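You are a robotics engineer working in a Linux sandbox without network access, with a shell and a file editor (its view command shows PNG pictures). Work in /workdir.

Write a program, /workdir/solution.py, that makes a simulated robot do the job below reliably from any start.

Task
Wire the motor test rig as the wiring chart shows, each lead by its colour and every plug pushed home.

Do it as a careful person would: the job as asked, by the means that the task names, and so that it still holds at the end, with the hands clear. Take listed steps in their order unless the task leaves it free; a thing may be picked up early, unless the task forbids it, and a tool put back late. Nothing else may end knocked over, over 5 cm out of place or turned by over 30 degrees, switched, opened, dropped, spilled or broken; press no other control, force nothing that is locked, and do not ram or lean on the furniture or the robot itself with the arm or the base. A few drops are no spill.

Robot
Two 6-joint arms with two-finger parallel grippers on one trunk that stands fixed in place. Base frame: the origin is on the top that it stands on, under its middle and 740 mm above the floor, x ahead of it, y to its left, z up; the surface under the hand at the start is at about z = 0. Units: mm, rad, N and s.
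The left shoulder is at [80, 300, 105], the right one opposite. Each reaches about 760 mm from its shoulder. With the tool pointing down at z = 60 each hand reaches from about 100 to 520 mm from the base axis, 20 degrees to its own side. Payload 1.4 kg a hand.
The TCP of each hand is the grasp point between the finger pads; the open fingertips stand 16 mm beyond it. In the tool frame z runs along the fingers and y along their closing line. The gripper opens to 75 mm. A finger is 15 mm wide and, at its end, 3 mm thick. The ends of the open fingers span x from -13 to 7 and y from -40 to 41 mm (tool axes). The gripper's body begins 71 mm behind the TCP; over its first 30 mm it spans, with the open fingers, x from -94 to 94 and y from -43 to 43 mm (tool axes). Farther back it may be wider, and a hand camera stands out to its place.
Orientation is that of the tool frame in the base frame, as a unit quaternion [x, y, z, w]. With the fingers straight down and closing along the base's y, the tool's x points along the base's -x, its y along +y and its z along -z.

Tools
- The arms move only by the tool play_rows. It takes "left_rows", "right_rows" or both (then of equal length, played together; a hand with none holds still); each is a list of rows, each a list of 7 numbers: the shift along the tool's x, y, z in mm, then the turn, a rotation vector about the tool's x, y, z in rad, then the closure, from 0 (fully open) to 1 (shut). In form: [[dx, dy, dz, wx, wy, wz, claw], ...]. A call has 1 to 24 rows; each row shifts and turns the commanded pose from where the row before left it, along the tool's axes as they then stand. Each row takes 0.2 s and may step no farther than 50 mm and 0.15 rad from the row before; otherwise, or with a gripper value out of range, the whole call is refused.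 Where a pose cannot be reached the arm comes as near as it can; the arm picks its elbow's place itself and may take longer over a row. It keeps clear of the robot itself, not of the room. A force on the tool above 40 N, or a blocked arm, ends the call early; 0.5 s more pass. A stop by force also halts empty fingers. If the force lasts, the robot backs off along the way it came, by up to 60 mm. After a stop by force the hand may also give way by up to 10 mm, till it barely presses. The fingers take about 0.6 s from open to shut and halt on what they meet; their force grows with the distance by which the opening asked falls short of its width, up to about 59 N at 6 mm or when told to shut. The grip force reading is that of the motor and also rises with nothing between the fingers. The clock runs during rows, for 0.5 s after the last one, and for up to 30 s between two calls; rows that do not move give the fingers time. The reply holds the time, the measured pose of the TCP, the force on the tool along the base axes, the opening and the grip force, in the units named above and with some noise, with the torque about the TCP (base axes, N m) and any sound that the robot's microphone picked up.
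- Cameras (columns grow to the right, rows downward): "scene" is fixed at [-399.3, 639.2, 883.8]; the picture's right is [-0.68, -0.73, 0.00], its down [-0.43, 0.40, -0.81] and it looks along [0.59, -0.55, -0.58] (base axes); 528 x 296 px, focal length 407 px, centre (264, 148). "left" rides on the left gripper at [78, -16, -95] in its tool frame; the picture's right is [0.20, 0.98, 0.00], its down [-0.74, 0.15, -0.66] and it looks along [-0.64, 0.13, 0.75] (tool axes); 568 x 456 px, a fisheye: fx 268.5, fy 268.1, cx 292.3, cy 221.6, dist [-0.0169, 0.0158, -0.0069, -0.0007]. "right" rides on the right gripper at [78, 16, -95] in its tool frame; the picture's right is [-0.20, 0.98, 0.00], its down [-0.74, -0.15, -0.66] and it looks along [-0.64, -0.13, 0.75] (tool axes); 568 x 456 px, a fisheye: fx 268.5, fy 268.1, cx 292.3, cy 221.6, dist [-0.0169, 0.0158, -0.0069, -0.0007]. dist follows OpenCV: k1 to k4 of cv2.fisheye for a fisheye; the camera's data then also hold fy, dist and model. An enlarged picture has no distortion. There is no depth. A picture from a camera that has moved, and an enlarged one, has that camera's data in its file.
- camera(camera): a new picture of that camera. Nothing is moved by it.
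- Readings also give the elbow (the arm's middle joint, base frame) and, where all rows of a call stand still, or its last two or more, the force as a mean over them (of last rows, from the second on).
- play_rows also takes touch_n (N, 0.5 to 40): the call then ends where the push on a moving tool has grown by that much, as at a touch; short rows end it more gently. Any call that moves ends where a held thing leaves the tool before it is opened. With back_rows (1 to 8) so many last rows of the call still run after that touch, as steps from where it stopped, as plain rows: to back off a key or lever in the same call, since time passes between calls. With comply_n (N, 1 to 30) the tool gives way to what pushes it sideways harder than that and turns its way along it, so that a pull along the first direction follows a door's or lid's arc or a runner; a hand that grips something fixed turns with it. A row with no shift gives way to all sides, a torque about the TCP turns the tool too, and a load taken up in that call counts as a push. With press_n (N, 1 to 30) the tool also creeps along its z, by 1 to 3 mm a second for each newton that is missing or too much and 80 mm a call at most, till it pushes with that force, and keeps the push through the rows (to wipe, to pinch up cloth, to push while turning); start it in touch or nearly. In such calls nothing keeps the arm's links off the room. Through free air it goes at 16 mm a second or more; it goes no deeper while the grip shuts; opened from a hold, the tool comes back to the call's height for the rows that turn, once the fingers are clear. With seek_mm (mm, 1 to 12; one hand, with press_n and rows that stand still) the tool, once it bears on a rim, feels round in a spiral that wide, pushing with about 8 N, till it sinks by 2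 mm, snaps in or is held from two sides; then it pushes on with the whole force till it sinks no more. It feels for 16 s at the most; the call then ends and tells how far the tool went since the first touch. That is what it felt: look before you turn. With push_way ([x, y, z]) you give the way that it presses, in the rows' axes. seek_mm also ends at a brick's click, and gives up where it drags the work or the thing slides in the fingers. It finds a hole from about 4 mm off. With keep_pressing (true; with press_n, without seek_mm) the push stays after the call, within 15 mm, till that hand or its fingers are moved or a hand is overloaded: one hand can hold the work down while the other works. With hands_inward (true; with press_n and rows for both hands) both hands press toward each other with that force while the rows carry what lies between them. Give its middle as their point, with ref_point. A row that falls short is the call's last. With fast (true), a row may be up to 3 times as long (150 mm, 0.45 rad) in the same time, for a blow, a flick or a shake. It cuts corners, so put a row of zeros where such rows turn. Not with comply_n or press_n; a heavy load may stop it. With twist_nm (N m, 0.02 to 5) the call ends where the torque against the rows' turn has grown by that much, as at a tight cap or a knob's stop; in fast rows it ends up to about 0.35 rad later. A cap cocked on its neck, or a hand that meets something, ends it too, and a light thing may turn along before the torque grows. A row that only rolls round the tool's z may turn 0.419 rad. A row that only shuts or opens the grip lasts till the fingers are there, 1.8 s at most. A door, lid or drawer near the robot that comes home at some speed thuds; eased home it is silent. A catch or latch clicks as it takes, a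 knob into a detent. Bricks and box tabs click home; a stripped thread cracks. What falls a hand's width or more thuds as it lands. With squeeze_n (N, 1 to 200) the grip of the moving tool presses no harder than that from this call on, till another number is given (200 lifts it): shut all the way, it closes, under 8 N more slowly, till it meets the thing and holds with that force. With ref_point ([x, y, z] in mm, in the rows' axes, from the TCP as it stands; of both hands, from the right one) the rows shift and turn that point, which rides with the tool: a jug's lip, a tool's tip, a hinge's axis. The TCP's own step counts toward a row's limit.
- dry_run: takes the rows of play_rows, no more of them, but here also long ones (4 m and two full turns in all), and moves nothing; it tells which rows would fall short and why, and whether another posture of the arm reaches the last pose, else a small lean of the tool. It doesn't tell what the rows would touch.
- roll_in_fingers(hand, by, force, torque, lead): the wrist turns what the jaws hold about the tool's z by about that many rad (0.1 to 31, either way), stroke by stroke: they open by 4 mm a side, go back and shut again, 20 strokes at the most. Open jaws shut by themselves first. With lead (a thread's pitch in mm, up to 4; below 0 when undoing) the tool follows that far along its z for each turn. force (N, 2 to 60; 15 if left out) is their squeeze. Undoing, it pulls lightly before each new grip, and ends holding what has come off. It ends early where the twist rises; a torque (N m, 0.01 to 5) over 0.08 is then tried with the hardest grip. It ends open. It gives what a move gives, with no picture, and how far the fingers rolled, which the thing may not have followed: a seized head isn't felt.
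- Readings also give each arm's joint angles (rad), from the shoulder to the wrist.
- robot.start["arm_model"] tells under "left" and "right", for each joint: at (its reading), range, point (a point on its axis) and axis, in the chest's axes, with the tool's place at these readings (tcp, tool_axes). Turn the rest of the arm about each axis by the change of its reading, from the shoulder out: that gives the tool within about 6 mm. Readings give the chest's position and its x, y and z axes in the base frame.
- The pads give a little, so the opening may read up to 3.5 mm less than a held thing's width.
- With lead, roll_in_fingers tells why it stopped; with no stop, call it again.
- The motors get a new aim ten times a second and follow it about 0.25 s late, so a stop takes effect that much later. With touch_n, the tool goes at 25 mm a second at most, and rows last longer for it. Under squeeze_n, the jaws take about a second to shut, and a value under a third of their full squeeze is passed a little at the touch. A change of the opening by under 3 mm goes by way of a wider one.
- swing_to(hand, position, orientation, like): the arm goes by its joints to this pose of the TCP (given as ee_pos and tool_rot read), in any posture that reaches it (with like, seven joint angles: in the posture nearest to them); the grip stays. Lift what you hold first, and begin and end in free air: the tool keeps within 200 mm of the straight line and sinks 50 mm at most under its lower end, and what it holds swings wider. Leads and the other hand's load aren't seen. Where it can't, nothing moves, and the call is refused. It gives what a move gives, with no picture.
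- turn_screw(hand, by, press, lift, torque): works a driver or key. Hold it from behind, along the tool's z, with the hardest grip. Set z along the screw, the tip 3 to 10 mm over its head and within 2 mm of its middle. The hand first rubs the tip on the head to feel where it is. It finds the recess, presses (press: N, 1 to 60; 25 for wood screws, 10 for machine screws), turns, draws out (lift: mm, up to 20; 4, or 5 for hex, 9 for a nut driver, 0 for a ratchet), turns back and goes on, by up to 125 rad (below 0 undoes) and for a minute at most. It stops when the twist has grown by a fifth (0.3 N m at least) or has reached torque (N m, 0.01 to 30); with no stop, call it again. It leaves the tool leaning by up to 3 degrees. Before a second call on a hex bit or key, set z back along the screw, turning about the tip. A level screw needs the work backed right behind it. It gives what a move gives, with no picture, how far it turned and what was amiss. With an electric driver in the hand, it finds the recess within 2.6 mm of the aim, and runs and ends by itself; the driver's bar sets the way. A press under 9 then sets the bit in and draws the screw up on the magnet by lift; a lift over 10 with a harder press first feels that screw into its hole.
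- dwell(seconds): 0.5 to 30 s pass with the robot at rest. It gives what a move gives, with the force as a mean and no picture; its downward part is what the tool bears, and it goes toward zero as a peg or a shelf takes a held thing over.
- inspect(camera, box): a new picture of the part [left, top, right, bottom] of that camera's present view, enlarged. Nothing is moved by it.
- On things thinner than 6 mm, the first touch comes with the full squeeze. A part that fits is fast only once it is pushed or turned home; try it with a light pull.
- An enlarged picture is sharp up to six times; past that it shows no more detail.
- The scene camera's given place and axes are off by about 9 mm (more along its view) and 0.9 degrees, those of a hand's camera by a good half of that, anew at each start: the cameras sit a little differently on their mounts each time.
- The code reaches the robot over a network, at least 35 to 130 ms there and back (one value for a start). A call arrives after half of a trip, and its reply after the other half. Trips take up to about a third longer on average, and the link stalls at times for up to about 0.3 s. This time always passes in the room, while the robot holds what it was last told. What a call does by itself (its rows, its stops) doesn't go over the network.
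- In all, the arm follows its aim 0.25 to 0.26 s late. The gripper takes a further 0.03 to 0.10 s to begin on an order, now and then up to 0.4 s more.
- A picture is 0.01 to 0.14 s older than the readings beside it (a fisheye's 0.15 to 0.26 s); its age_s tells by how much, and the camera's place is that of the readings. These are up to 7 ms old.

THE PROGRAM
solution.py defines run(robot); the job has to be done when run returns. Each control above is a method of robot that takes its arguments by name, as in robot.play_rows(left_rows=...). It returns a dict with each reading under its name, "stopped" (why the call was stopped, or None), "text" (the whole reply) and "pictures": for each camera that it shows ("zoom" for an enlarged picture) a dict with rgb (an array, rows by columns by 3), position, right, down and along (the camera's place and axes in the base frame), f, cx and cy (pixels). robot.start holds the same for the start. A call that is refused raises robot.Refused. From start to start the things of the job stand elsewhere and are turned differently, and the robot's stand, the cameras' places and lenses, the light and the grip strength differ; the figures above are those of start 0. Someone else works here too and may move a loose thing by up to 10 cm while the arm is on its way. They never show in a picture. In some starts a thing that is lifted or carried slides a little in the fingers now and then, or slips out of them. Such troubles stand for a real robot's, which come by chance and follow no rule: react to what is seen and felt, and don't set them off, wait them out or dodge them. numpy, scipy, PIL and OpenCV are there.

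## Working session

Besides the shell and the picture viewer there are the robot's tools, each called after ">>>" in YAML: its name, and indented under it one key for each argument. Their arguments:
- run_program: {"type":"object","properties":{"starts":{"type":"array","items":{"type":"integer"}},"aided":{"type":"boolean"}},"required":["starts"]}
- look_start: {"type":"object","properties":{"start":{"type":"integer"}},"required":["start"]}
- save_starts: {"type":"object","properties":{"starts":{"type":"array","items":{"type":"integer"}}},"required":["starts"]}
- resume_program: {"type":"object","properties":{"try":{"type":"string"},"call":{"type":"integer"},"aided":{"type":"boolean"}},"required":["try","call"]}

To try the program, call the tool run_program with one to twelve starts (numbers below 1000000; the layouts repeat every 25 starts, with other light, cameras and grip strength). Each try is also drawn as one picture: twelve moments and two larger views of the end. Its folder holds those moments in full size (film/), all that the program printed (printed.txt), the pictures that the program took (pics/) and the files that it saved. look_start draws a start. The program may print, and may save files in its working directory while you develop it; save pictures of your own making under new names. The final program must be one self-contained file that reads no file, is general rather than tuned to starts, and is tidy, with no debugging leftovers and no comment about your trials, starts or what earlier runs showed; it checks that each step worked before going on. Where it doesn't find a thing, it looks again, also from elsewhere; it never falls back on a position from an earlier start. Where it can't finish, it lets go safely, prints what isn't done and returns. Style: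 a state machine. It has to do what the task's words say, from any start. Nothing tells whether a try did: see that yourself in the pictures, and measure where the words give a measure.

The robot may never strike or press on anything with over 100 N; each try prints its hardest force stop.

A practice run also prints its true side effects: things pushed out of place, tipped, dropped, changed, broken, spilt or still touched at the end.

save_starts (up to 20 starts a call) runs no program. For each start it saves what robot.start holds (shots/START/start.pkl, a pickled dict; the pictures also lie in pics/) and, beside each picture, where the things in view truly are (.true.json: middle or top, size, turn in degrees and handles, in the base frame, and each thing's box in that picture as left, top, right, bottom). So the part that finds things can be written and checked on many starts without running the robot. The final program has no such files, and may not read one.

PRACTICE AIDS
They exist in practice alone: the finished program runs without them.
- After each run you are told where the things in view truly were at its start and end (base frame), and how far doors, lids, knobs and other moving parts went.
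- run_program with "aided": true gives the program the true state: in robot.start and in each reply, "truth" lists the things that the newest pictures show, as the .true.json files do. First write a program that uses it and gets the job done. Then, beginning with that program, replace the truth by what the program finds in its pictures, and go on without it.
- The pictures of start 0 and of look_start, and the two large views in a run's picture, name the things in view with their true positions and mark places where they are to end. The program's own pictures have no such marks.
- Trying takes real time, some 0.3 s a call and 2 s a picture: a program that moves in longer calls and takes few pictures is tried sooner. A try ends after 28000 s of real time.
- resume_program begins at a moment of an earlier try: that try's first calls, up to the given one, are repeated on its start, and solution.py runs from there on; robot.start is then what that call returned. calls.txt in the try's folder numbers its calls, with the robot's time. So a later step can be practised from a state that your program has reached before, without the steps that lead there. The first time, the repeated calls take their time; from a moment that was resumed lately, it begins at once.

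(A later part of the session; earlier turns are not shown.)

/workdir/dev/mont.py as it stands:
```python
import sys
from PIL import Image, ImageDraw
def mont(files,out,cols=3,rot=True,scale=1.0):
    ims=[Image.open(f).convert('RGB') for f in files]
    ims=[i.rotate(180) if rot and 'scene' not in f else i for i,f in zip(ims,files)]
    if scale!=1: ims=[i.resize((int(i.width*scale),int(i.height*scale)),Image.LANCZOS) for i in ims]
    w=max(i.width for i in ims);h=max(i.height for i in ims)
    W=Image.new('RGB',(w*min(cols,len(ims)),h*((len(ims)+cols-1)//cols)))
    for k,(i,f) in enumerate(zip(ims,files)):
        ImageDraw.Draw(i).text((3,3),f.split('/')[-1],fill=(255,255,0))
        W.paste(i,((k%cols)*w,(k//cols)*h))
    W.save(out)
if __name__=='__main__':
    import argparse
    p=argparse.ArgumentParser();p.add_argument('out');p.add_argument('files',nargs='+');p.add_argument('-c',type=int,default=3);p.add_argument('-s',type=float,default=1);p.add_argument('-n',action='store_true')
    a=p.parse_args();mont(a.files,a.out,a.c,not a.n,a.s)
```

View /workdir/tmp/a.png

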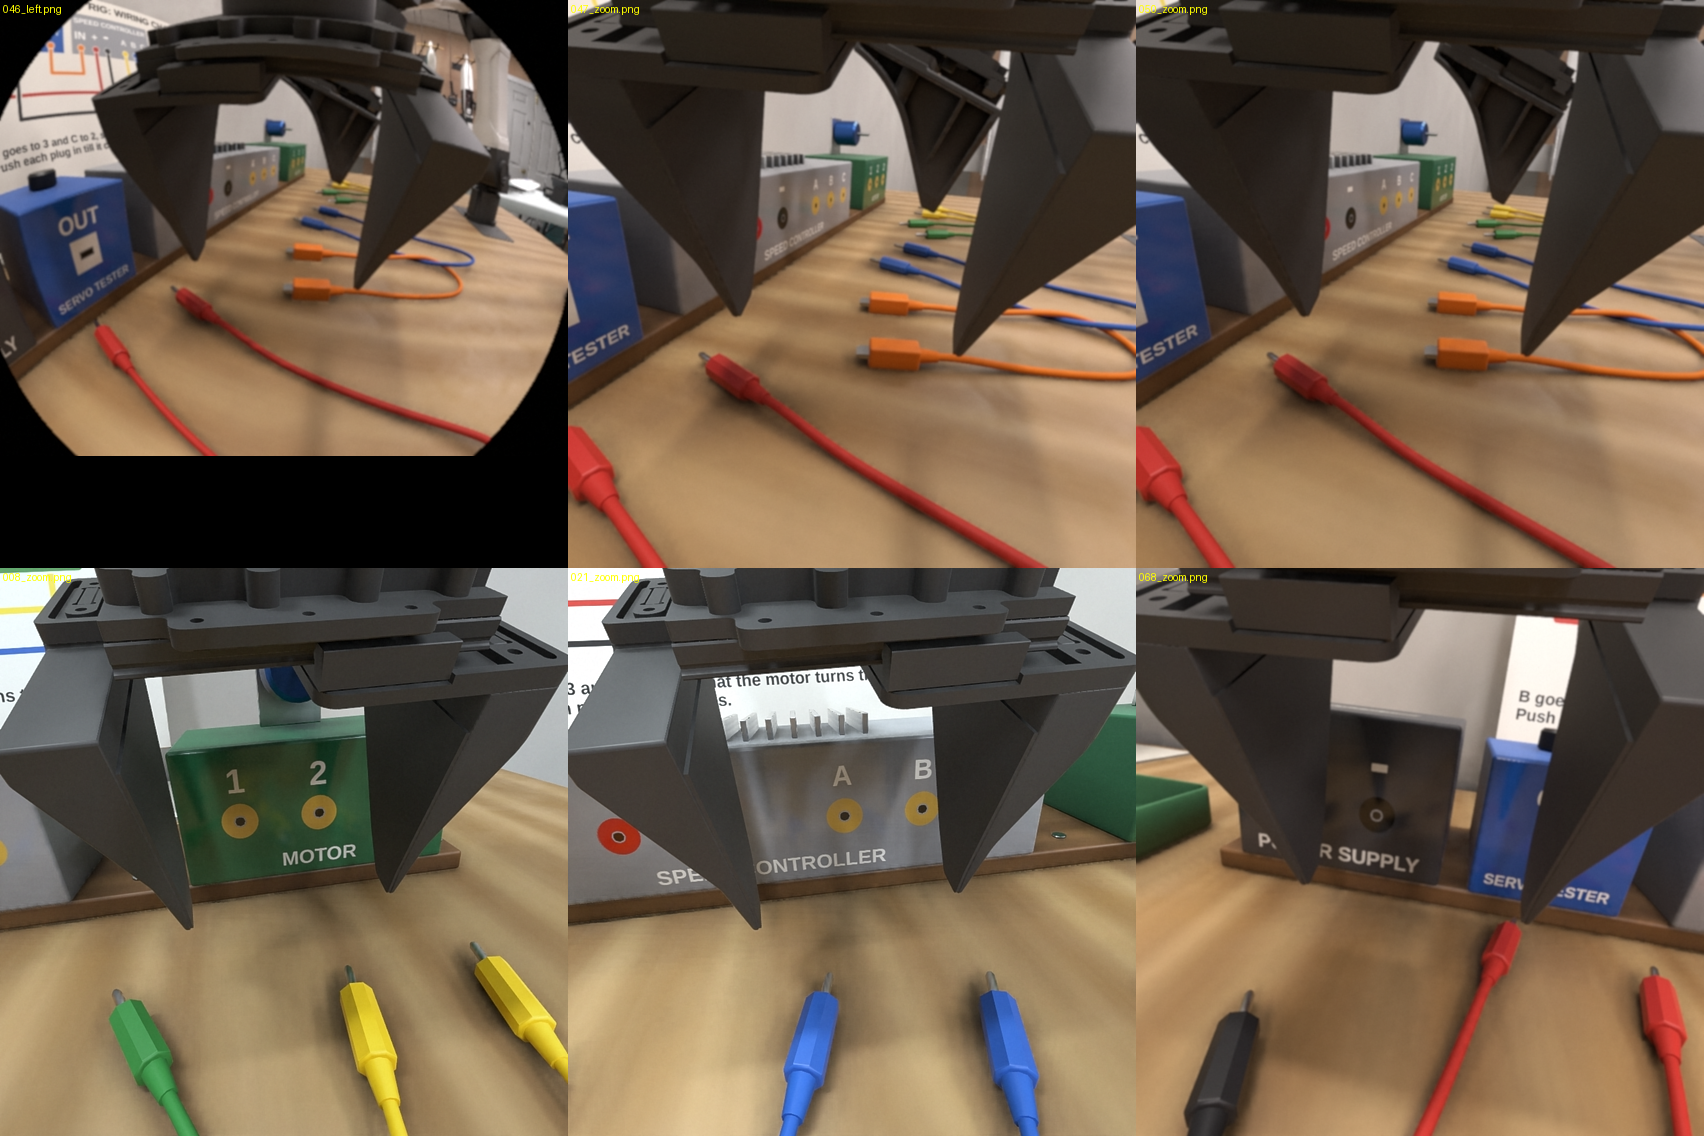

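```bash
cd /workdir; cat > dev/cam.py <<'EOF'
import numpy as np, cv2, pickle
from kin import *
class View:
    def __init__(s,p):
        s.rgb=p['rgb']; s.f=np.array([p['f'],p.get('fy',p['f'])]); s.c=np.array([p['cx'],p['cy']])
        s.dist=np.array(p['dist']) if 'dist' in p else None
        s.R=Rot.from_matrix(np.array([p['right'],p['down'],p['along']]).T).as_matrix(); s.p=np.array(p['position'],float)
    def pix(s,X):
        X=np.asarray(X,float)
        if s.dist is None: return X[...,:2]/np.maximum(X[...,2:],1e-3)*s.f+s.c-s.off
        r=np.maximum(np.hypot(X[...,0],X[...,1]),1e-9); th=np.arctan2(r,X[...,2]); t2=th*th; k=s.dist
        d=th*(1+t2*(k[0]+t2*(k[1]+t2*(k[2]+t2*k[3]))))
        return X[...,:2]*(d/r)[...,None]*s.f+s.c-s.off
    off=0.5
    def ray(s,u):
        m=(np.asarray(u,float)+s.off-s.c)/s.f
        if s.dist is None:
            v=np.concatenate([m,np.ones(m.shape[:-1]+(1,))],-1); return v/np.linalg.norm(v,axis=-1,keepdims=True)
        d=np.maximum(np.linalg.norm(m,axis=-1),1e-9); th=d.copy(); k=s.dist
        for _ in range(6):
            t2=th*th; th=d/(1+t2*(k[0]+t2*(k[1]+t2*(k[2]+t2*k[3]))))
        return np.concatenate([m*(np.sin(th)/d)[...,None],np.cos(th)[...,None]],-1)
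    def proj(s,X,R=None,p=None):
        R=s.R if R is None else R; p=s.p if p is None else p
        return s.pix((np.asarray(X)-p)@R)
def load(run,tag='rig'):
    log=pickle.load(open(f'runs/{run}/log.pkl','rb')); out=[]
    for t,k,h,r,l in log:
        if t!=tag: continue
        if k=='cam': out.append(dict(hand=h,wide=View(r['pictures'][h]),read=l,truth=r.get('truth')))
        else: out[-1]['zoom']=View(r['pictures']['zoom'])
    return out
EOF
cat > tmp/chk.py <<'EOF'
import sys; sys.path.insert(0,'dev')
from cam import *
D=load('005_start0')
d=D[1]; w,z=d['wide'],d['zoom']
print(z.f,z.c,z.rgb.shape,z.p,w.p,np.abs(z.R-w.R).max())
# consistency between fisheye and zoom
sift=cv2.SIFT_create()
A=[];B=[]
for d in D:
    w,z=d['wide'],d['zoom']
    k1,d1=sift.detectAndCompute(cv2.cvtColor(w.rgb,cv2.COLOR_RGB2GRAY),None);k2,d2=sift.detectAndCompute(cv2.cvtColor(z.rgb,cv2.COLOR_RGB2GRAY),None)
    m=[a for a,b in cv2.BFMatcher().knnMatch(d1,d2,k=2) if a.distance<0.7*b.distance]
    a=np.array([k1[x.queryIdx].pt for x in m])-0.25;b=np.array([k2[x.trainIdx].pt for x in m])-0.25
    e=z.pix(w.ray(a))-b; ok=np.linalg.norm(e,axis=1)<4
    print(d['hand'],len(m),ok.sum(),np.median(e[ok],0).round(2),e[ok].std(0).round(2),z.f,z.c)
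    Rt=Rot.from_quat(d['read'][d['hand']+'_tool_rot']).as_matrix()
    print('   cam in tool',(Rt.T@(w.p-d['read'][d['hand']+'_ee_pos'])).round(1),(Rt.T@w.R)[:,2].round(4))
EOF
python3 tmp/chk.py
```

```text
[351.3 351.3] [289.4 287.7] (568, 568, 3) [ 278.5 -325.8   98.3] [ 278.5 -325.8   98.3] 0.0
right 77 54 [-0.31 -0.15] [0.86 1.11] [351.3 351.3] [289.4 287.7]
   cam in tool [ 78.7  16.1 -94.3] [-0.6429 -0.1341  0.7541]
right 99 71 [-0.22 -0.27] [0.94 1.02] [351.3 351.3] [289.4 287.7]
   cam in tool [ 78.7  16.3 -94.3] [-0.6422 -0.1345  0.7547]
right 108 65 [-0.33 -0.24] [0.92 0.89] [351.3 351.3] [289.4 287.7]
   cam in tool [ 78.6  16.3 -94.1] [-0.6427 -0.1343  0.7542]
right 83 58 [-0.2  -0.29] [1.1  0.77] [351.3 351.3] [289.4 287.7]
   cam in tool [ 78.6  16.7 -94.1] [-0.6418 -0.1344  0.755 ]
right 150 109 [-0.27 -0.21] [0.92 0.89] [351.3 351.3] [289.4 287.7]
   cam in tool [ 78.5  16.4 -94.4] [-0.6424 -0.1339  0.7546]
right 105 73 [-0.2  -0.33] [0.72 0.67] [351.3 351.3] [289.4 287.7]
   cam in tool [ 78.4  16.4 -94.2] [-0.6419 -0.1332  0.7552]
right 91 66 [-0.23 -0.21] [0.75 0.65] [351.3 351.3] [289.4 287.7]
   cam in tool [ 78.4  16.2 -94.2] [-0.6406 -0.1337  0.7562]
right 132 104 [-0.27 -0.32] [0.88 0.91] [351.3 351.3] [289.4 287.7]
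   cam in tool [ 78.6  16.3 -94.1] [-0.6437 -0.1337  0.7535]
right 106 70 [-0.33 -0.35] [0.96 0.55] [351.3 351.3] [289.4 287.7]
   cam in tool [ 78.4  16.3 -94.2] [-0.642  -0.1345  0.7549]
right 104 88 [-0.21 -0.33] [0.99 0.71] [351.3 351.3] [289.4 287.7]
   cam in tool [ 78.7  16.1 -94.1] [-0.6425 -0.1314  0.7549]
right 188 148 [-0.29 -0.32] [0.83 0.76] [351.3 351.3] [289.4 287.7]
   cam in tool [ 79.   16.1 -94.2] [-0.6432 -0.1327  0.7541]
right 139 92 [-0.27 -0.13] [0.82 0.74] [351.3 351.3] [289.4 287.7]
   cam in tool [ 78.6  16.4 -94.2] [-0.6426 -0.133   0.7545]
left 80 65 [-0.27 -0.04] [0.89 0.82] [351.3 351.3] [289.4 287.7]
   cam in tool [ 77.3 -16.  -94.6] [-0.6425  0.1328  0.7546]
left 86 82 [-0.3  -0.27] [0.97 0.97] [351.3 351.3] [289.4 287.7]
   cam in tool [ 77.9 -16.2 -94.5] [-0.6418  0.1329  0.7552]
left 109 92 [-0.36 -0.36] [0.97 0.83] [351.3 351.3] [289.4 287.7]
   cam in tool [ 77.6 -16.1 -94.7] [-0.6408  0.1315  0.7563]
left 84 74 [-0.19 -0.32] [0.87 0.79] [351.3 351.3] [289.4 287.7]
   cam in tool [ 77.7 -16.3 -94.8] [-0.6413  0.1331  0.7556]
left 67 60 [-0.31 -0.44] [0.83 0.82] [351.3 351.3] [289.4 287.7]
   cam in tool [ 77.6 -16.3 -94.4] [-0.6414  0.1326  0.7556]
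left 64 56 [-0.3  -0.24] [0.97 0.63] [351.3 351.3] [289.4 287.7]
   cam in tool [ 77.8 -16.3 -94.7] [-0.6405  0.1334  0.7563]
left 76 68 [-0.39 -0.41] [0.73 0.94] [351.3 351.3] [289.4 287.7]
   cam in tool [ 77.5 -15.9 -94.6] [-0.6433  0.1321  0.7541]
left 178 160 [-0.35 -0.31] [0.68 0.59] [351.3 351.3] [289.4 287.7]
   cam in tool [ 77.5 -16.  -94.6] [-0.6413  0.1334  0.7556]
left 109 99 [-0.33 -0.3 ] [0.82 0.74] [351.3 351.3] [289.4 287.7]
   cam in tool [ 77.6 -15.9 -94.6] [-0.641   0.1325  0.756 ]
```

```bash
cd /workdir; cat > dev/ba.py <<'EOF'
import sys; sys.path.insert(0,'dev')
from cam import *
from scipy.optimize import least_squares
from scipy.sparse import lil_matrix
run=sys.argv[1]
D=load(run)
# static mask of the fingers from the variation over views
masks={}
for h in ('left','right'):
    S=np.array([cv2.GaussianBlur(d['zoom'].rgb,(0,0),1) for d in D if d['hand']==h]).astype(float)
    sat=(S.max(3)-S.min(3)).max(0); mx=np.percentile(S.max(3),80,axis=0)
    m=((sat<28)&(mx<125)).astype(np.uint8)
    m=cv2.dilate(cv2.morphologyEx(m,cv2.MORPH_OPEN,np.ones((5,5))),np.ones((11,11))); masks[h]=255*(1-m)
    cv2.imwrite(f'tmp/mask_{h}.png',masks[h])
# rectified features on the face plane
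X0=float(sys.argv[2]); res=0.25
ys=np.arange(330,-560,-res); zs=np.arange(90,-15,-res)
G=np.stack(np.broadcast_arrays(X0,ys[None,:],zs[:,None]),-1)
out=[]
for d in D:
    z=d['zoom']; u=z.proj(G).astype(np.float32)
    im=cv2.remap(z.rgb,u[...,0],u[...,1],cv2.INTER_LINEAR); mk=cv2.remap(masks[d['hand']],u[...,0],u[...,1],cv2.INTER_NEAREST)
    im[mk==0]//=3
    out.append(cv2.resize(im,None,fx=.5,fy=.5,interpolation=cv2.INTER_AREA))
cv2.imwrite('tmp/a.png',np.vstack([out[i] for i in (1,3,5,6,8,14,16)])[...,::-1])
EOF
python3 dev/ba.py 005_start0 480
```

```text
(no output)
```

View /workdir/tmp/a.png

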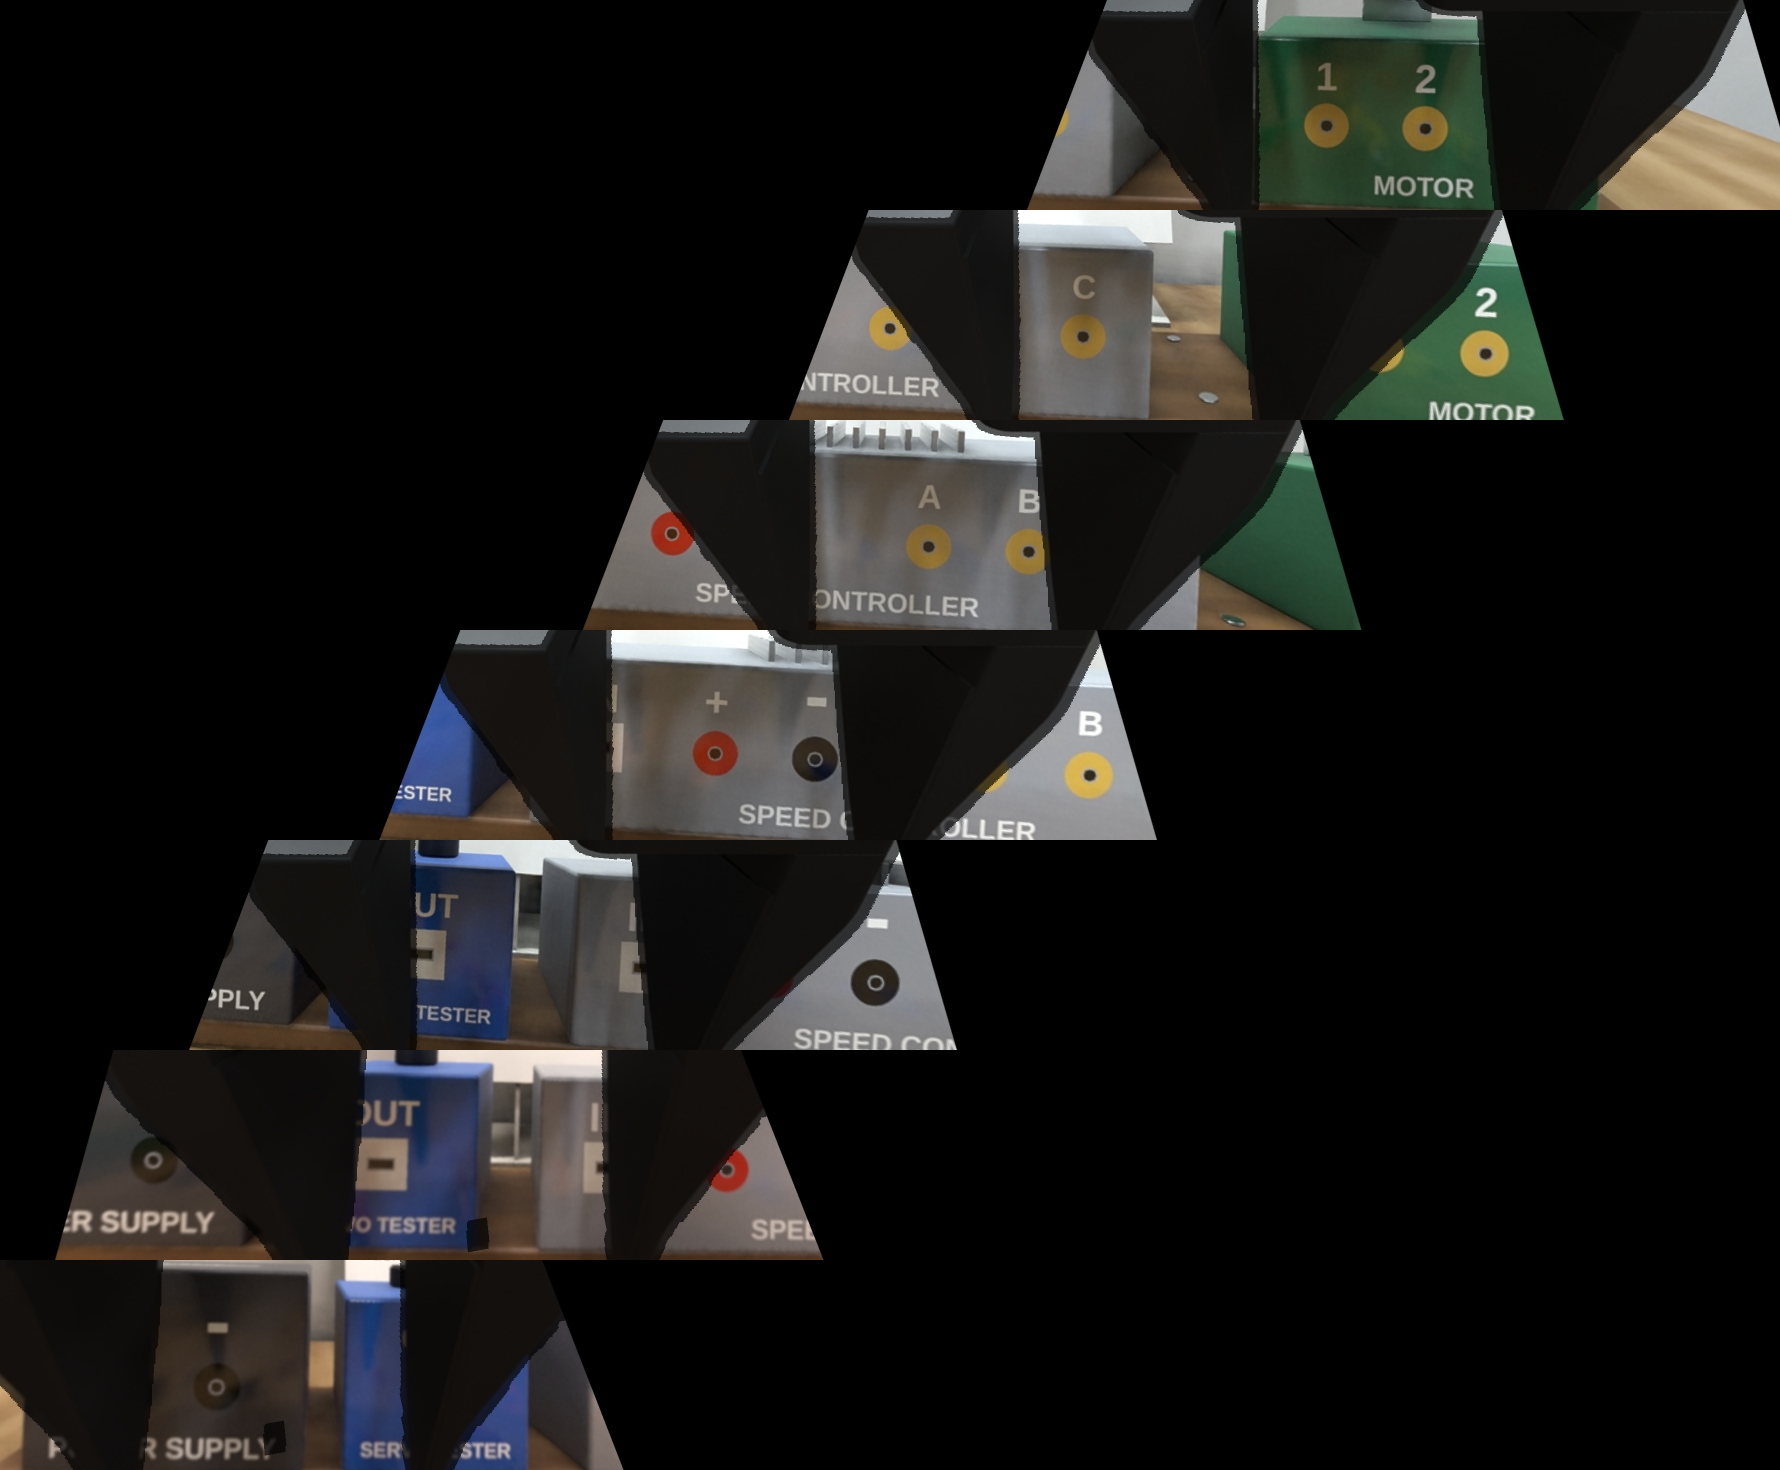

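```bash
cd /workdir; cat > dev/ba.py <<'EOF'
import sys; sys.path.insert(0,'dev')
from cam import *
from scipy.optimize import least_squares
from scipy.sparse import lil_matrix
run=sys.argv[1]; X0=float(sys.argv[2])
D=load(run)
def fmask(h,key):
    S=np.array([cv2.GaussianBlur(d[key].rgb,(0,0),1) for d in D if d['hand']==h]).astype(float)
    sat=np.percentile(S.max(3)-S.min(3),90,axis=0); mx=np.percentile(S.max(3),80,axis=0)
    m=((sat<28)&(mx<125)).astype(np.uint8)
    return 255*(1-cv2.dilate(cv2.morphologyEx(m,cv2.MORPH_OPEN,np.ones((5,5))),np.ones((9,9))))
masks={(h,k):fmask(h,k) for h in ('left','right') for k in ('zoom','wide')}
def grid(kind):
    if kind=='face':
        res=0.3; o=np.array([X0,400,100.]); a=np.array([0,-res,0]); b=np.array([0,0,-res]); n=(3400,400)
    else:
        res=0.5; o=np.array([490,400,4.]); a=np.array([0,-res,0]); b=np.array([-res,0,0]); n=(2000,500)
    G=o+np.arange(n[0])[None,:,None]*a+np.arange(n[1])[:,None,None]*b
    return G,o,a,b,res
sift=cv2.SIFT_create(contrastThreshold=0.012)
obs=[]; P0=[]; kinds=[]
for kind in ('face','table'):
    G,o,a,b,res=grid(kind); F=[]
    for d in D:
        im=None
        for key in ('wide','zoom'):
            z=d[key]; u=z.proj(G).astype(np.float32); u[((G-z.p)@z.R)[...,2]<10]=-9
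            i2=cv2.remap(z.rgb,u[...,0],u[...,1],cv2.INTER_CUBIC); m2=cv2.remap(masks[d['hand'],key],u[...,0],u[...,1],cv2.INTER_NEAREST)
            if im is None: im,mk=i2,m2
            else: im[m2>0]=i2[m2>0]
        mk=cv2.erode(mk,np.ones((13,13))); mk[np.linalg.norm(G-z.p,axis=-1)>380]=0
        k,de=sift.detectAndCompute(cv2.cvtColor(im,cv2.COLOR_RGB2GRAY),mk)
        k2=[x for x in k if x.size*res<14]; de=de[[x.size*res<14 for x in k]]
        pts=np.array([x.pt for x in k2])-0.25
        F.append((pts,de,o+pts[:,:1]*a+pts[:,1:]*b))
    par={}
    def find(x):
        while par.setdefault(x,x)!=x: x=par[x]
        return x
    for i in range(len(D)):
        for j in range(i):
            gate=(np.linalg.norm(F[i][2][:,None]-F[j][2][None],axis=-1)<70).astype(np.uint8)
            m=[x[0] for x in cv2.BFMatcher().knnMatch(F[i][1],F[j][1],k=2,mask=gate) if len(x)==2 and x[0].distance<0.7*x[1].distance]
            if len(m)<10: continue
            A=F[i][0][[x.queryIdx for x in m]];B=F[j][0][[x.trainIdx for x in m]]
            H,ok=cv2.findHomography(A,B,cv2.RANSAC,1.0/res)
            if H is None or ok.sum()<10: continue
            for x,o_ in zip(m,ok.ravel()):
                if o_: par[find((i,x.queryIdx))]=find((j,x.trainIdx))
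    T={}
    for x in list(par): T.setdefault(find(x),[]).append(x)
    n=0
    for t in T.values():
        if len({v for v,_ in t})<len(t): continue
        X=np.array([F[v][2][k] for v,k in t])
        for (v,k),x in zip(t,X):
            r=(x-D[v]['zoom'].p)@D[v]['zoom'].R; obs.append((v,len(P0),r/np.linalg.norm(r)))
        P0.append(X.mean(0)); kinds.append(kind); n+=1
    print(kind,n)
vi=np.array([o[0] for o in obs]);pi=np.array([o[1] for o in obs]);ry=np.array([o[2] for o in obs]);P0=np.array(P0);kinds=np.array(kinds)
print(np.bincount(vi))
N=len(D);M=len(P0)
R0=np.array([d['zoom'].R for d in D]);C0=np.array([d['zoom'].p for d in D])
def unpack(x):
    c=x[:6*N].reshape(N,6); return Rot.from_rotvec(c[:,3:]/200).as_matrix()@R0,C0+c[:,:3],x[6*N:].reshape(M,3)
def f(x):
    R,C,P=unpack(x); v=np.einsum('ni,nij->nj',P[pi]-C[vi],R[vi]); v/=np.linalg.norm(v,axis=1)[:,None]
    return np.r_[((v-ry)*500).ravel(),x[:6*N]/15]
S=lil_matrix((3*len(vi)+6*N,6*N+3*M))
for n,(v,p) in enumerate(zip(vi,pi)): S[3*n:3*n+3,6*v:6*v+6]=1;S[3*n:3*n+3,6*N+3*p:6*N+3*p+3]=1
for k in range(6*N): S[3*len(vi)+k,k]=1
x=np.r_[np.zeros(6*N),P0.ravel()]
def lm(x,sc,n):
    from scipy.optimize._numdiff import approx_derivative,group_columns
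    import scipy.sparse as sp, scipy.sparse.linalg as spl
    g=group_columns(S)
    for it in range(n):
        r=f(x); J=approx_derivative(f,x,method='2-point',abs_step=1e-4,sparsity=(S.tocsr(),g))
        e=np.linalg.norm(r[:3*len(vi)].reshape(-1,3),axis=1); w=np.r_[np.repeat(1/(1+(e/sc)**2),3),np.ones(6*N)]
        H=(J.T@sp.diags(w)@J+1e-3*sp.eye(len(x))).tocsc(); x=x-spl.spsolve(H,J.T@(w*r),permc_spec='MMD_AT_PLUS_A')
    print(np.percentile(e,[50,75,90])); return x
for sc in (20,5,1.5,0.8): x=lm(x,sc,8)
R,C,P=unpack(x)
pickle.dump((R,C,P,kinds,np.bincount(pi)),open(f'tmp/ba_{run}.pkl','wb'))
for i in range(N): print(D[i]['hand'],C0[i],(C[i]-C0[i]).round(1),np.degrees(Rot.from_matrix(R[i]@R0[i].T).as_rotvec()).round(2))
cnt=np.bincount(pi)
for kind,ax in (('face',0),('table',2)):
    Q=P[(kinds==kind)&(cnt>=3)]; o=[k for k in range(3) if k!=ax]; A=np.c_[Q[:,o],np.ones(len(Q))]
    r=least_squares(lambda c:A@c-Q[:,ax],[0,0,np.median(Q[:,ax])],loss='cauchy',f_scale=.5); print(kind,len(Q),r.x,np.percentile(np.abs(r.fun),[25,50,75]))
EOF
time python3 dev/ba.py 005_start0 460
```

```text
face 937
table 298
[ 45 117 145 155 217 125 264 394 262 272 259 132 187 197 200 246 126 167
  86 208  16]
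[0.31980736 0.58308525 1.00966544]
[0.1933258  0.3595427  0.62285526]
[0.17196085 0.32638747 0.56577214]
[0.16065113 0.30312576 0.5510273 ]
right [ 240.3 -403.5  123. ] [-1.7 -4.6 -5.5] [0.83 0.82 1.89]
right [ 278.5 -325.8   98.3] [-0.5 -3.6 -3.4] [0.39 1.09 2.08]
right [ 256.8 -230.6  162.4] [-0.7 -4.9 -0.1] [0.26 1.4  2.06]
right [ 281.1 -204.   100.1] [-0.  -3.2 -1.8] [-0.35  0.8   1.93]
right [ 240.6 -174.2  153.1] [-0.  -2.6  1. ] [-0.73  0.62  2.07]
right [ 277.8 -104.9   98.5] [ 1.9 -2.   1.6] [-0.86  1.45  1.91]
right [277.2  -3.6  96.7] [1.6 0.5 1.6] [-1.3   0.94  2.09]
right [245.   55.4 162. ] [0.3 0.6 2.6] [-1.65  1.33  1.98]
right [281.3  97.6  95.6] [2.  2.4 2. ] [-1.58  0.9   2.16]
right [252.7  68.5 139.7] [4.2 1.5 2.4] [-1.63  0.26  1.79]
right [181.4 -81.9 211.5] [-2.6 -2.6  3.1] [-1.7   0.78  1.93]
right [ 187.1 -313.5  231. ] [-3.2 -6.8 -1. ] [0.17 0.44 1.91]
left [240.5 -27.4 152. ] [ 2.7 -5.7 -7.7] [ 0.07  0.1  -1.94]
left [278.7 -34.6  99.2] [ 3.3  0.6 -7.7] [-0.25  0.22 -1.78]
left [279.6  64.5  97.4] [ 3.8  4.1 -3.6] [-0.25 -0.28 -1.92]
left [251.   75.7 152.7] [ 0.5  4.3 -0.4] [-0.72 -0.23 -1.94]
left [278.7 165.1 100.9] [4.7 7.7 0.5] [-0.02 -0.97 -1.91]
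left [279. 224.  98.] [ 5.5 11.   1.7] [ 0.22 -1.39 -2.  ]
left [243.4 322.2 161.9] [10.8  8.3 11.4] [ 0.89 -0.   -1.5 ]
left [182.9  84.  212.5] [-0.7 -3.5  3.2] [-0.1   0.16 -2.07]
left [190.  311.5 233.1] [  5.3  -7.3 -22.3] [ 2.46 -6.35  1.17]
face 512 [2.83056219e-03 1.14848031e-02 4.46717330e+02] [0.07002292 0.14380238 0.27151191]
table 34 [ 1.16131120e-01  3.30539279e-02 -3.74312005e+01] [0.60780662 1.47303727 4.35904569]
real	0m44.687s
user	0m41.947s
sys	0m6.694s
```

```bash
cd /workdir; cat > tmp/mos.py <<'EOF'
import sys; sys.path.insert(0,'dev')
from cam import *
run='005_start0'
D=load(run); R,C,P,kinds,cnt=pickle.load(open(f'tmp/ba_{run}.pkl','rb'))
def fmask(h,key):
    S=np.array([cv2.GaussianBlur(d[key].rgb,(0,0),1) for d in D if d['hand']==h]).astype(float)
    sat=np.percentile(S.max(3)-S.min(3),90,axis=0); mx=np.percentile(S.max(3),80,axis=0)
    m=((sat<28)&(mx<125)).astype(np.uint8)
    return 255*(1-cv2.dilate(cv2.morphologyEx(m,cv2.MORPH_OPEN,np.ones((5,5))),np.ones((13,13))))
masks={h:fmask(h,'zoom') for h in ('left','right')}
res=0.2
ys=np.arange(280,-440,-res); zs=np.arange(95,-15,-res)
Y,Z=np.meshgrid(ys,zs); G=np.stack([2.83056219e-03*Y+1.14848031e-02*Z+446.717,Y,Z],-1)
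acc=np.zeros(G.shape);W=np.zeros(G.shape[:2])
for i,d in enumerate(D):
    if i in (18,20): continue
    z=d['zoom']; u=z.proj(G,R[i],C[i]).astype(np.float32)
    im=cv2.remap(z.rgb,u[...,0],u[...,1],cv2.INTER_CUBIC); mk=cv2.remap(masks[d['hand']],u[...,0],u[...,1],cv2.INTER_NEAREST)
    w=cv2.GaussianBlur(cv2.erode(mk,np.ones((15,15))).astype(float),(0,0),4)*(200/np.linalg.norm(G-C[i],axis=-1))**6*(1 if d['hand']=='right' else .3)
    acc+=im*w[...,None];W+=w
M=(acc/np.maximum(W,1e-9)[...,None]).astype(np.uint8)
cv2.imwrite('tmp/mosaic.png',M[...,::-1])
for y in range(280,-440,-20):
    x=int((280-y)/res); cv2.line(M,(x,0),(x,12),(255,255,0));cv2.putText(M,str(y),(x+2,24),0,.45,(255,255,0))
for z in range(90,-15,-10):
    for x0 in (0,1800):
        y=int((95-z)/res); cv2.line(M,(x0,y),(x0+12,y),(255,255,0));cv2.putText(M,str(z),(x0+14,y+4),0,.45,(255,255,0))
cv2.imwrite('tmp/a.png',np.vstack([M[:,:1800],M[:,1800:]])[...,::-1])
EOF
python3 tmp/mos.py
```

```text
(no output)
```

View /workdir/tmp/a.png

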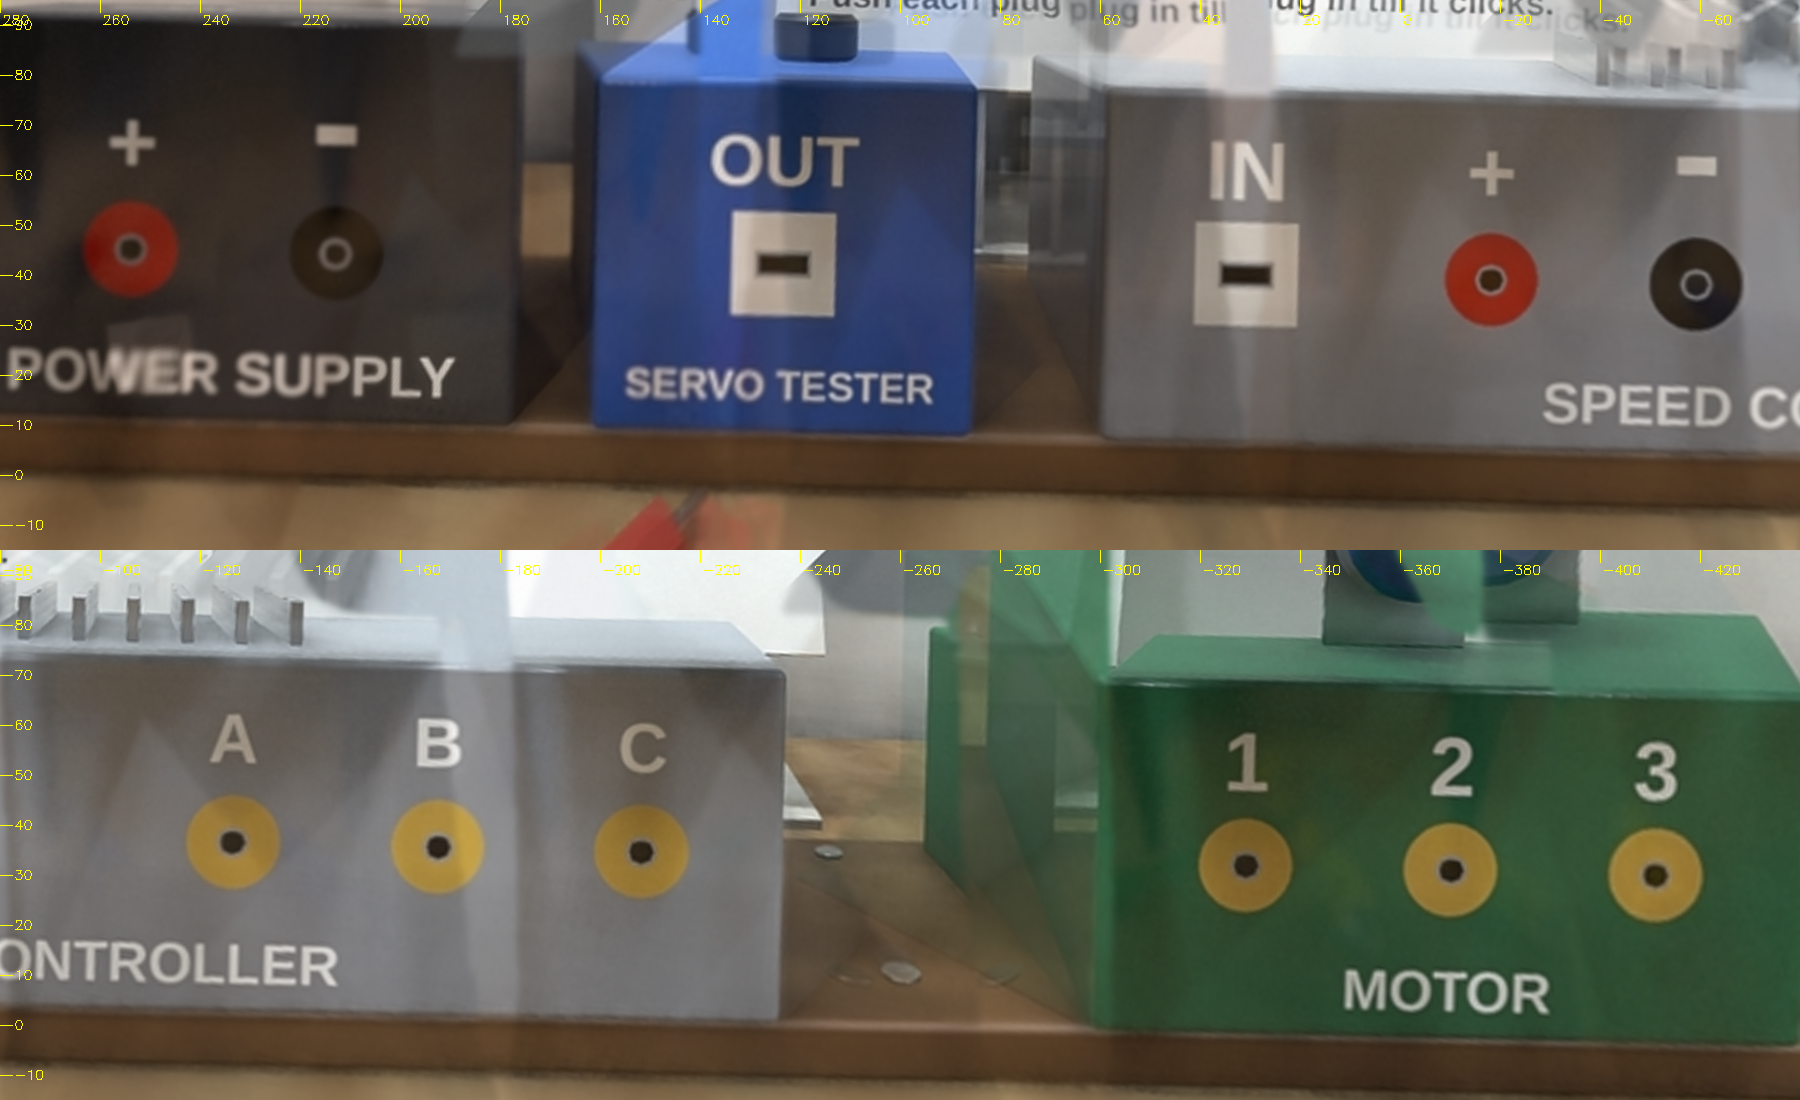

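```bash
cd /workdir; (python3 dev/ba.py 006_start9 470 > tmp/ba9.txt &  python3 dev/ba.py 006_start3 470 > tmp/ba3.txt; wait); tail -23 tmp/ba9.txt; tail -23 tmp/ba3.txt; python3 dev/mont.py tmp/b.png runs/006_start{12,9,3}/pics/0{3[5-7],7[5-7]}_[lr]*.png -c 3
```

```text
right [ 238.9 -399.2  123.7] [-12.3   0.6  -4.8] [-1.79  3.48  2.7 ]
right [ 279.2 -321.6   98. ] [-10.7  -1.6  -6.1] [-2.44  2.47  2.89]
right [ 256.2 -229.5  163.3] [-10.2  -1.1  -5.2] [-2.37  2.6   3.35]
right [ 280.6 -204.6   99.5] [-7.3 -4.3 -6.6] [-3.41  1.31  2.54]
right [ 240.7 -169.8  152.6] [-0.8 -6.4 -5.1] [-3.89  0.32  2.67]
right [ 278.3 -103.4   97.8] [-2.3 -5.8 -5.5] [-3.92  0.82  2.62]
right [280.1  -1.6  98.3] [ 1.  -6.1 -5.2] [-4.12  0.31  2.97]
right [248.9  56.1 164.7] [ 1.2 -4.2 -7.2] [-4.32  0.34  3.07]
right [281.6  99.5  98.2] [ 4.3 -6.3 -5.3] [-4.26 -0.14  3.12]
right [257.   69.4 140.6] [10.3 -8.5 -4.9] [-4.28 -1.15  2.67]
right [182.  -83.5 212.3] [ 1.  -5.7 -6.6] [-4.82  0.17  2.29]
right [ 189.3 -311.4  231.4] [-7.4 -4.6 -6. ] [-2.98  1.61  2.47]
left [238.5 -26.4 152.2] [ 1.8  4.6 -0.9] [ 1.16 -0.62 -0.05]
left [277.6 -35.4  97.7] [ 1.6  4.2 -2. ] [ 1.1  -1.1  -0.16]
left [277.   62.9  96.4] [5.  3.9 1.4] [ 1.22 -0.76  0.02]
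left [250.5  77.4 151.4] [5.7 3.  1.4] [ 1.09 -1.22 -0.41]
left [277.  161.1  98.7] [8.1 4.2 4.1] [ 1.25 -0.67  0.08]
left [279.7 223.5  97.6] [9.8 4.2 5.7] [ 1.34 -0.38  0.12]
left [245.9 320.4 162. ] [12.9  5.5  8.1] [ 1.7   0.09 -0.  ]
left [178.   81.4 212.2] [4.7 3.5 1.2] [ 0.68 -1.13 -0.2 ]
left [186.4 311.9 233.4] [12.3  8.   7.5] [ 1.3  -0.09  0.06]
face 529 [3.03526116e-02 5.90010425e-03 4.51623571e+02] [0.06369521 0.12779405 0.25883678]
table 114 [ 1.25407714e-01  1.86728563e-02 -3.87630835e+01] [0.95667716 1.95905321 3.94988306]
right [ 237.6 -403.6  123.9] [-7.4  2.3  4.9] [2.82 2.65 0.46]
right [ 278.4 -324.6   98.2] [-4.8 19.  -2.2] [ 2.69  2.37 -0.83]
right [ 255.1 -228.6  162.6] [-3.9 10.7 -4.9] [ 2.4   1.61 -1.07]
right [ 279.4 -202.9   98.7] [-1.9  9.4  2.9] [ 1.89  3.36 -1.03]
right [ 242.1 -171.7  152.2] [-0.3 12.9 -5.5] [ 1.11  1.38 -1.52]
right [ 280.2 -104.3   98.7] [ 0.   5.4 -1.5] [ 1.04  1.68 -1.58]
right [280.6  -5.9  97.2] [ 3.3  1.1 -1.8] [ 0.53  1.29 -1.56]
right [247.3  53.3 162.4] [ 6.6 -2.5 -4.7] [ 0.14  1.21 -1.67]
right [278.5  96.5  97.3] [ 8.8 -4.3 -2.2] [ 0.04  1.39 -1.73]
right [252.5  69.4 140.6] [12.3 -0.  -4.2] [-0.12  1.71 -1.87]
right [183.8 -84.1 213.6] [ 5.1  7.5 -7. ] [ 0.41  1.32 -1.15]
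right [ 187.9 -309.2  233. ] [ 5.3 17.1 -7.8] [ 2.8   2.54 -0.87]
left [241.3 -25.7 152.9] [-17.   -2.4   1.3] [-3.24 -0.48  2.61]
left [280.4 -33.9  97.7] [-15.5  -3.9   5. ] [-3.32 -1.35  2.71]
left [280.   64.5  96. ] [-10.6  -7.3   7.7] [-3.11 -1.61  2.7 ]
left [251.5  78.8 152.8] [-5.8 -9.8  7. ] [-3.27 -2.3   2.45]
left [279.8 164.2  98.2] [ -6.3 -10.4   9.4] [-2.68 -2.14  2.6 ]
left [279.3 223.4  97.4] [ -4.1 -10.9  10.9] [-2.22 -2.26  2.56]
left [244.1 321.1 162.9] [ -5.7 -21.9  16.3] [ 1.12 -1.74  4.61]
left [182.8  85.6 212.8] [-8.5 -9.8  3.8] [-4.39 -1.16  2.  ]
left [188.8 312.3 233.4] [-16.9  12.7   8.2] [-3.31 -4.22  0.56]
face 348 [3.97800782e-02 1.73845653e-02 4.32846971e+02] [0.07875845 0.16659121 0.36151733]
table 121 [ 2.18283429e-01  1.80179940e-03 -7.41359700e+01] [0.64617113 2.39134707 4.5521031 ]
```

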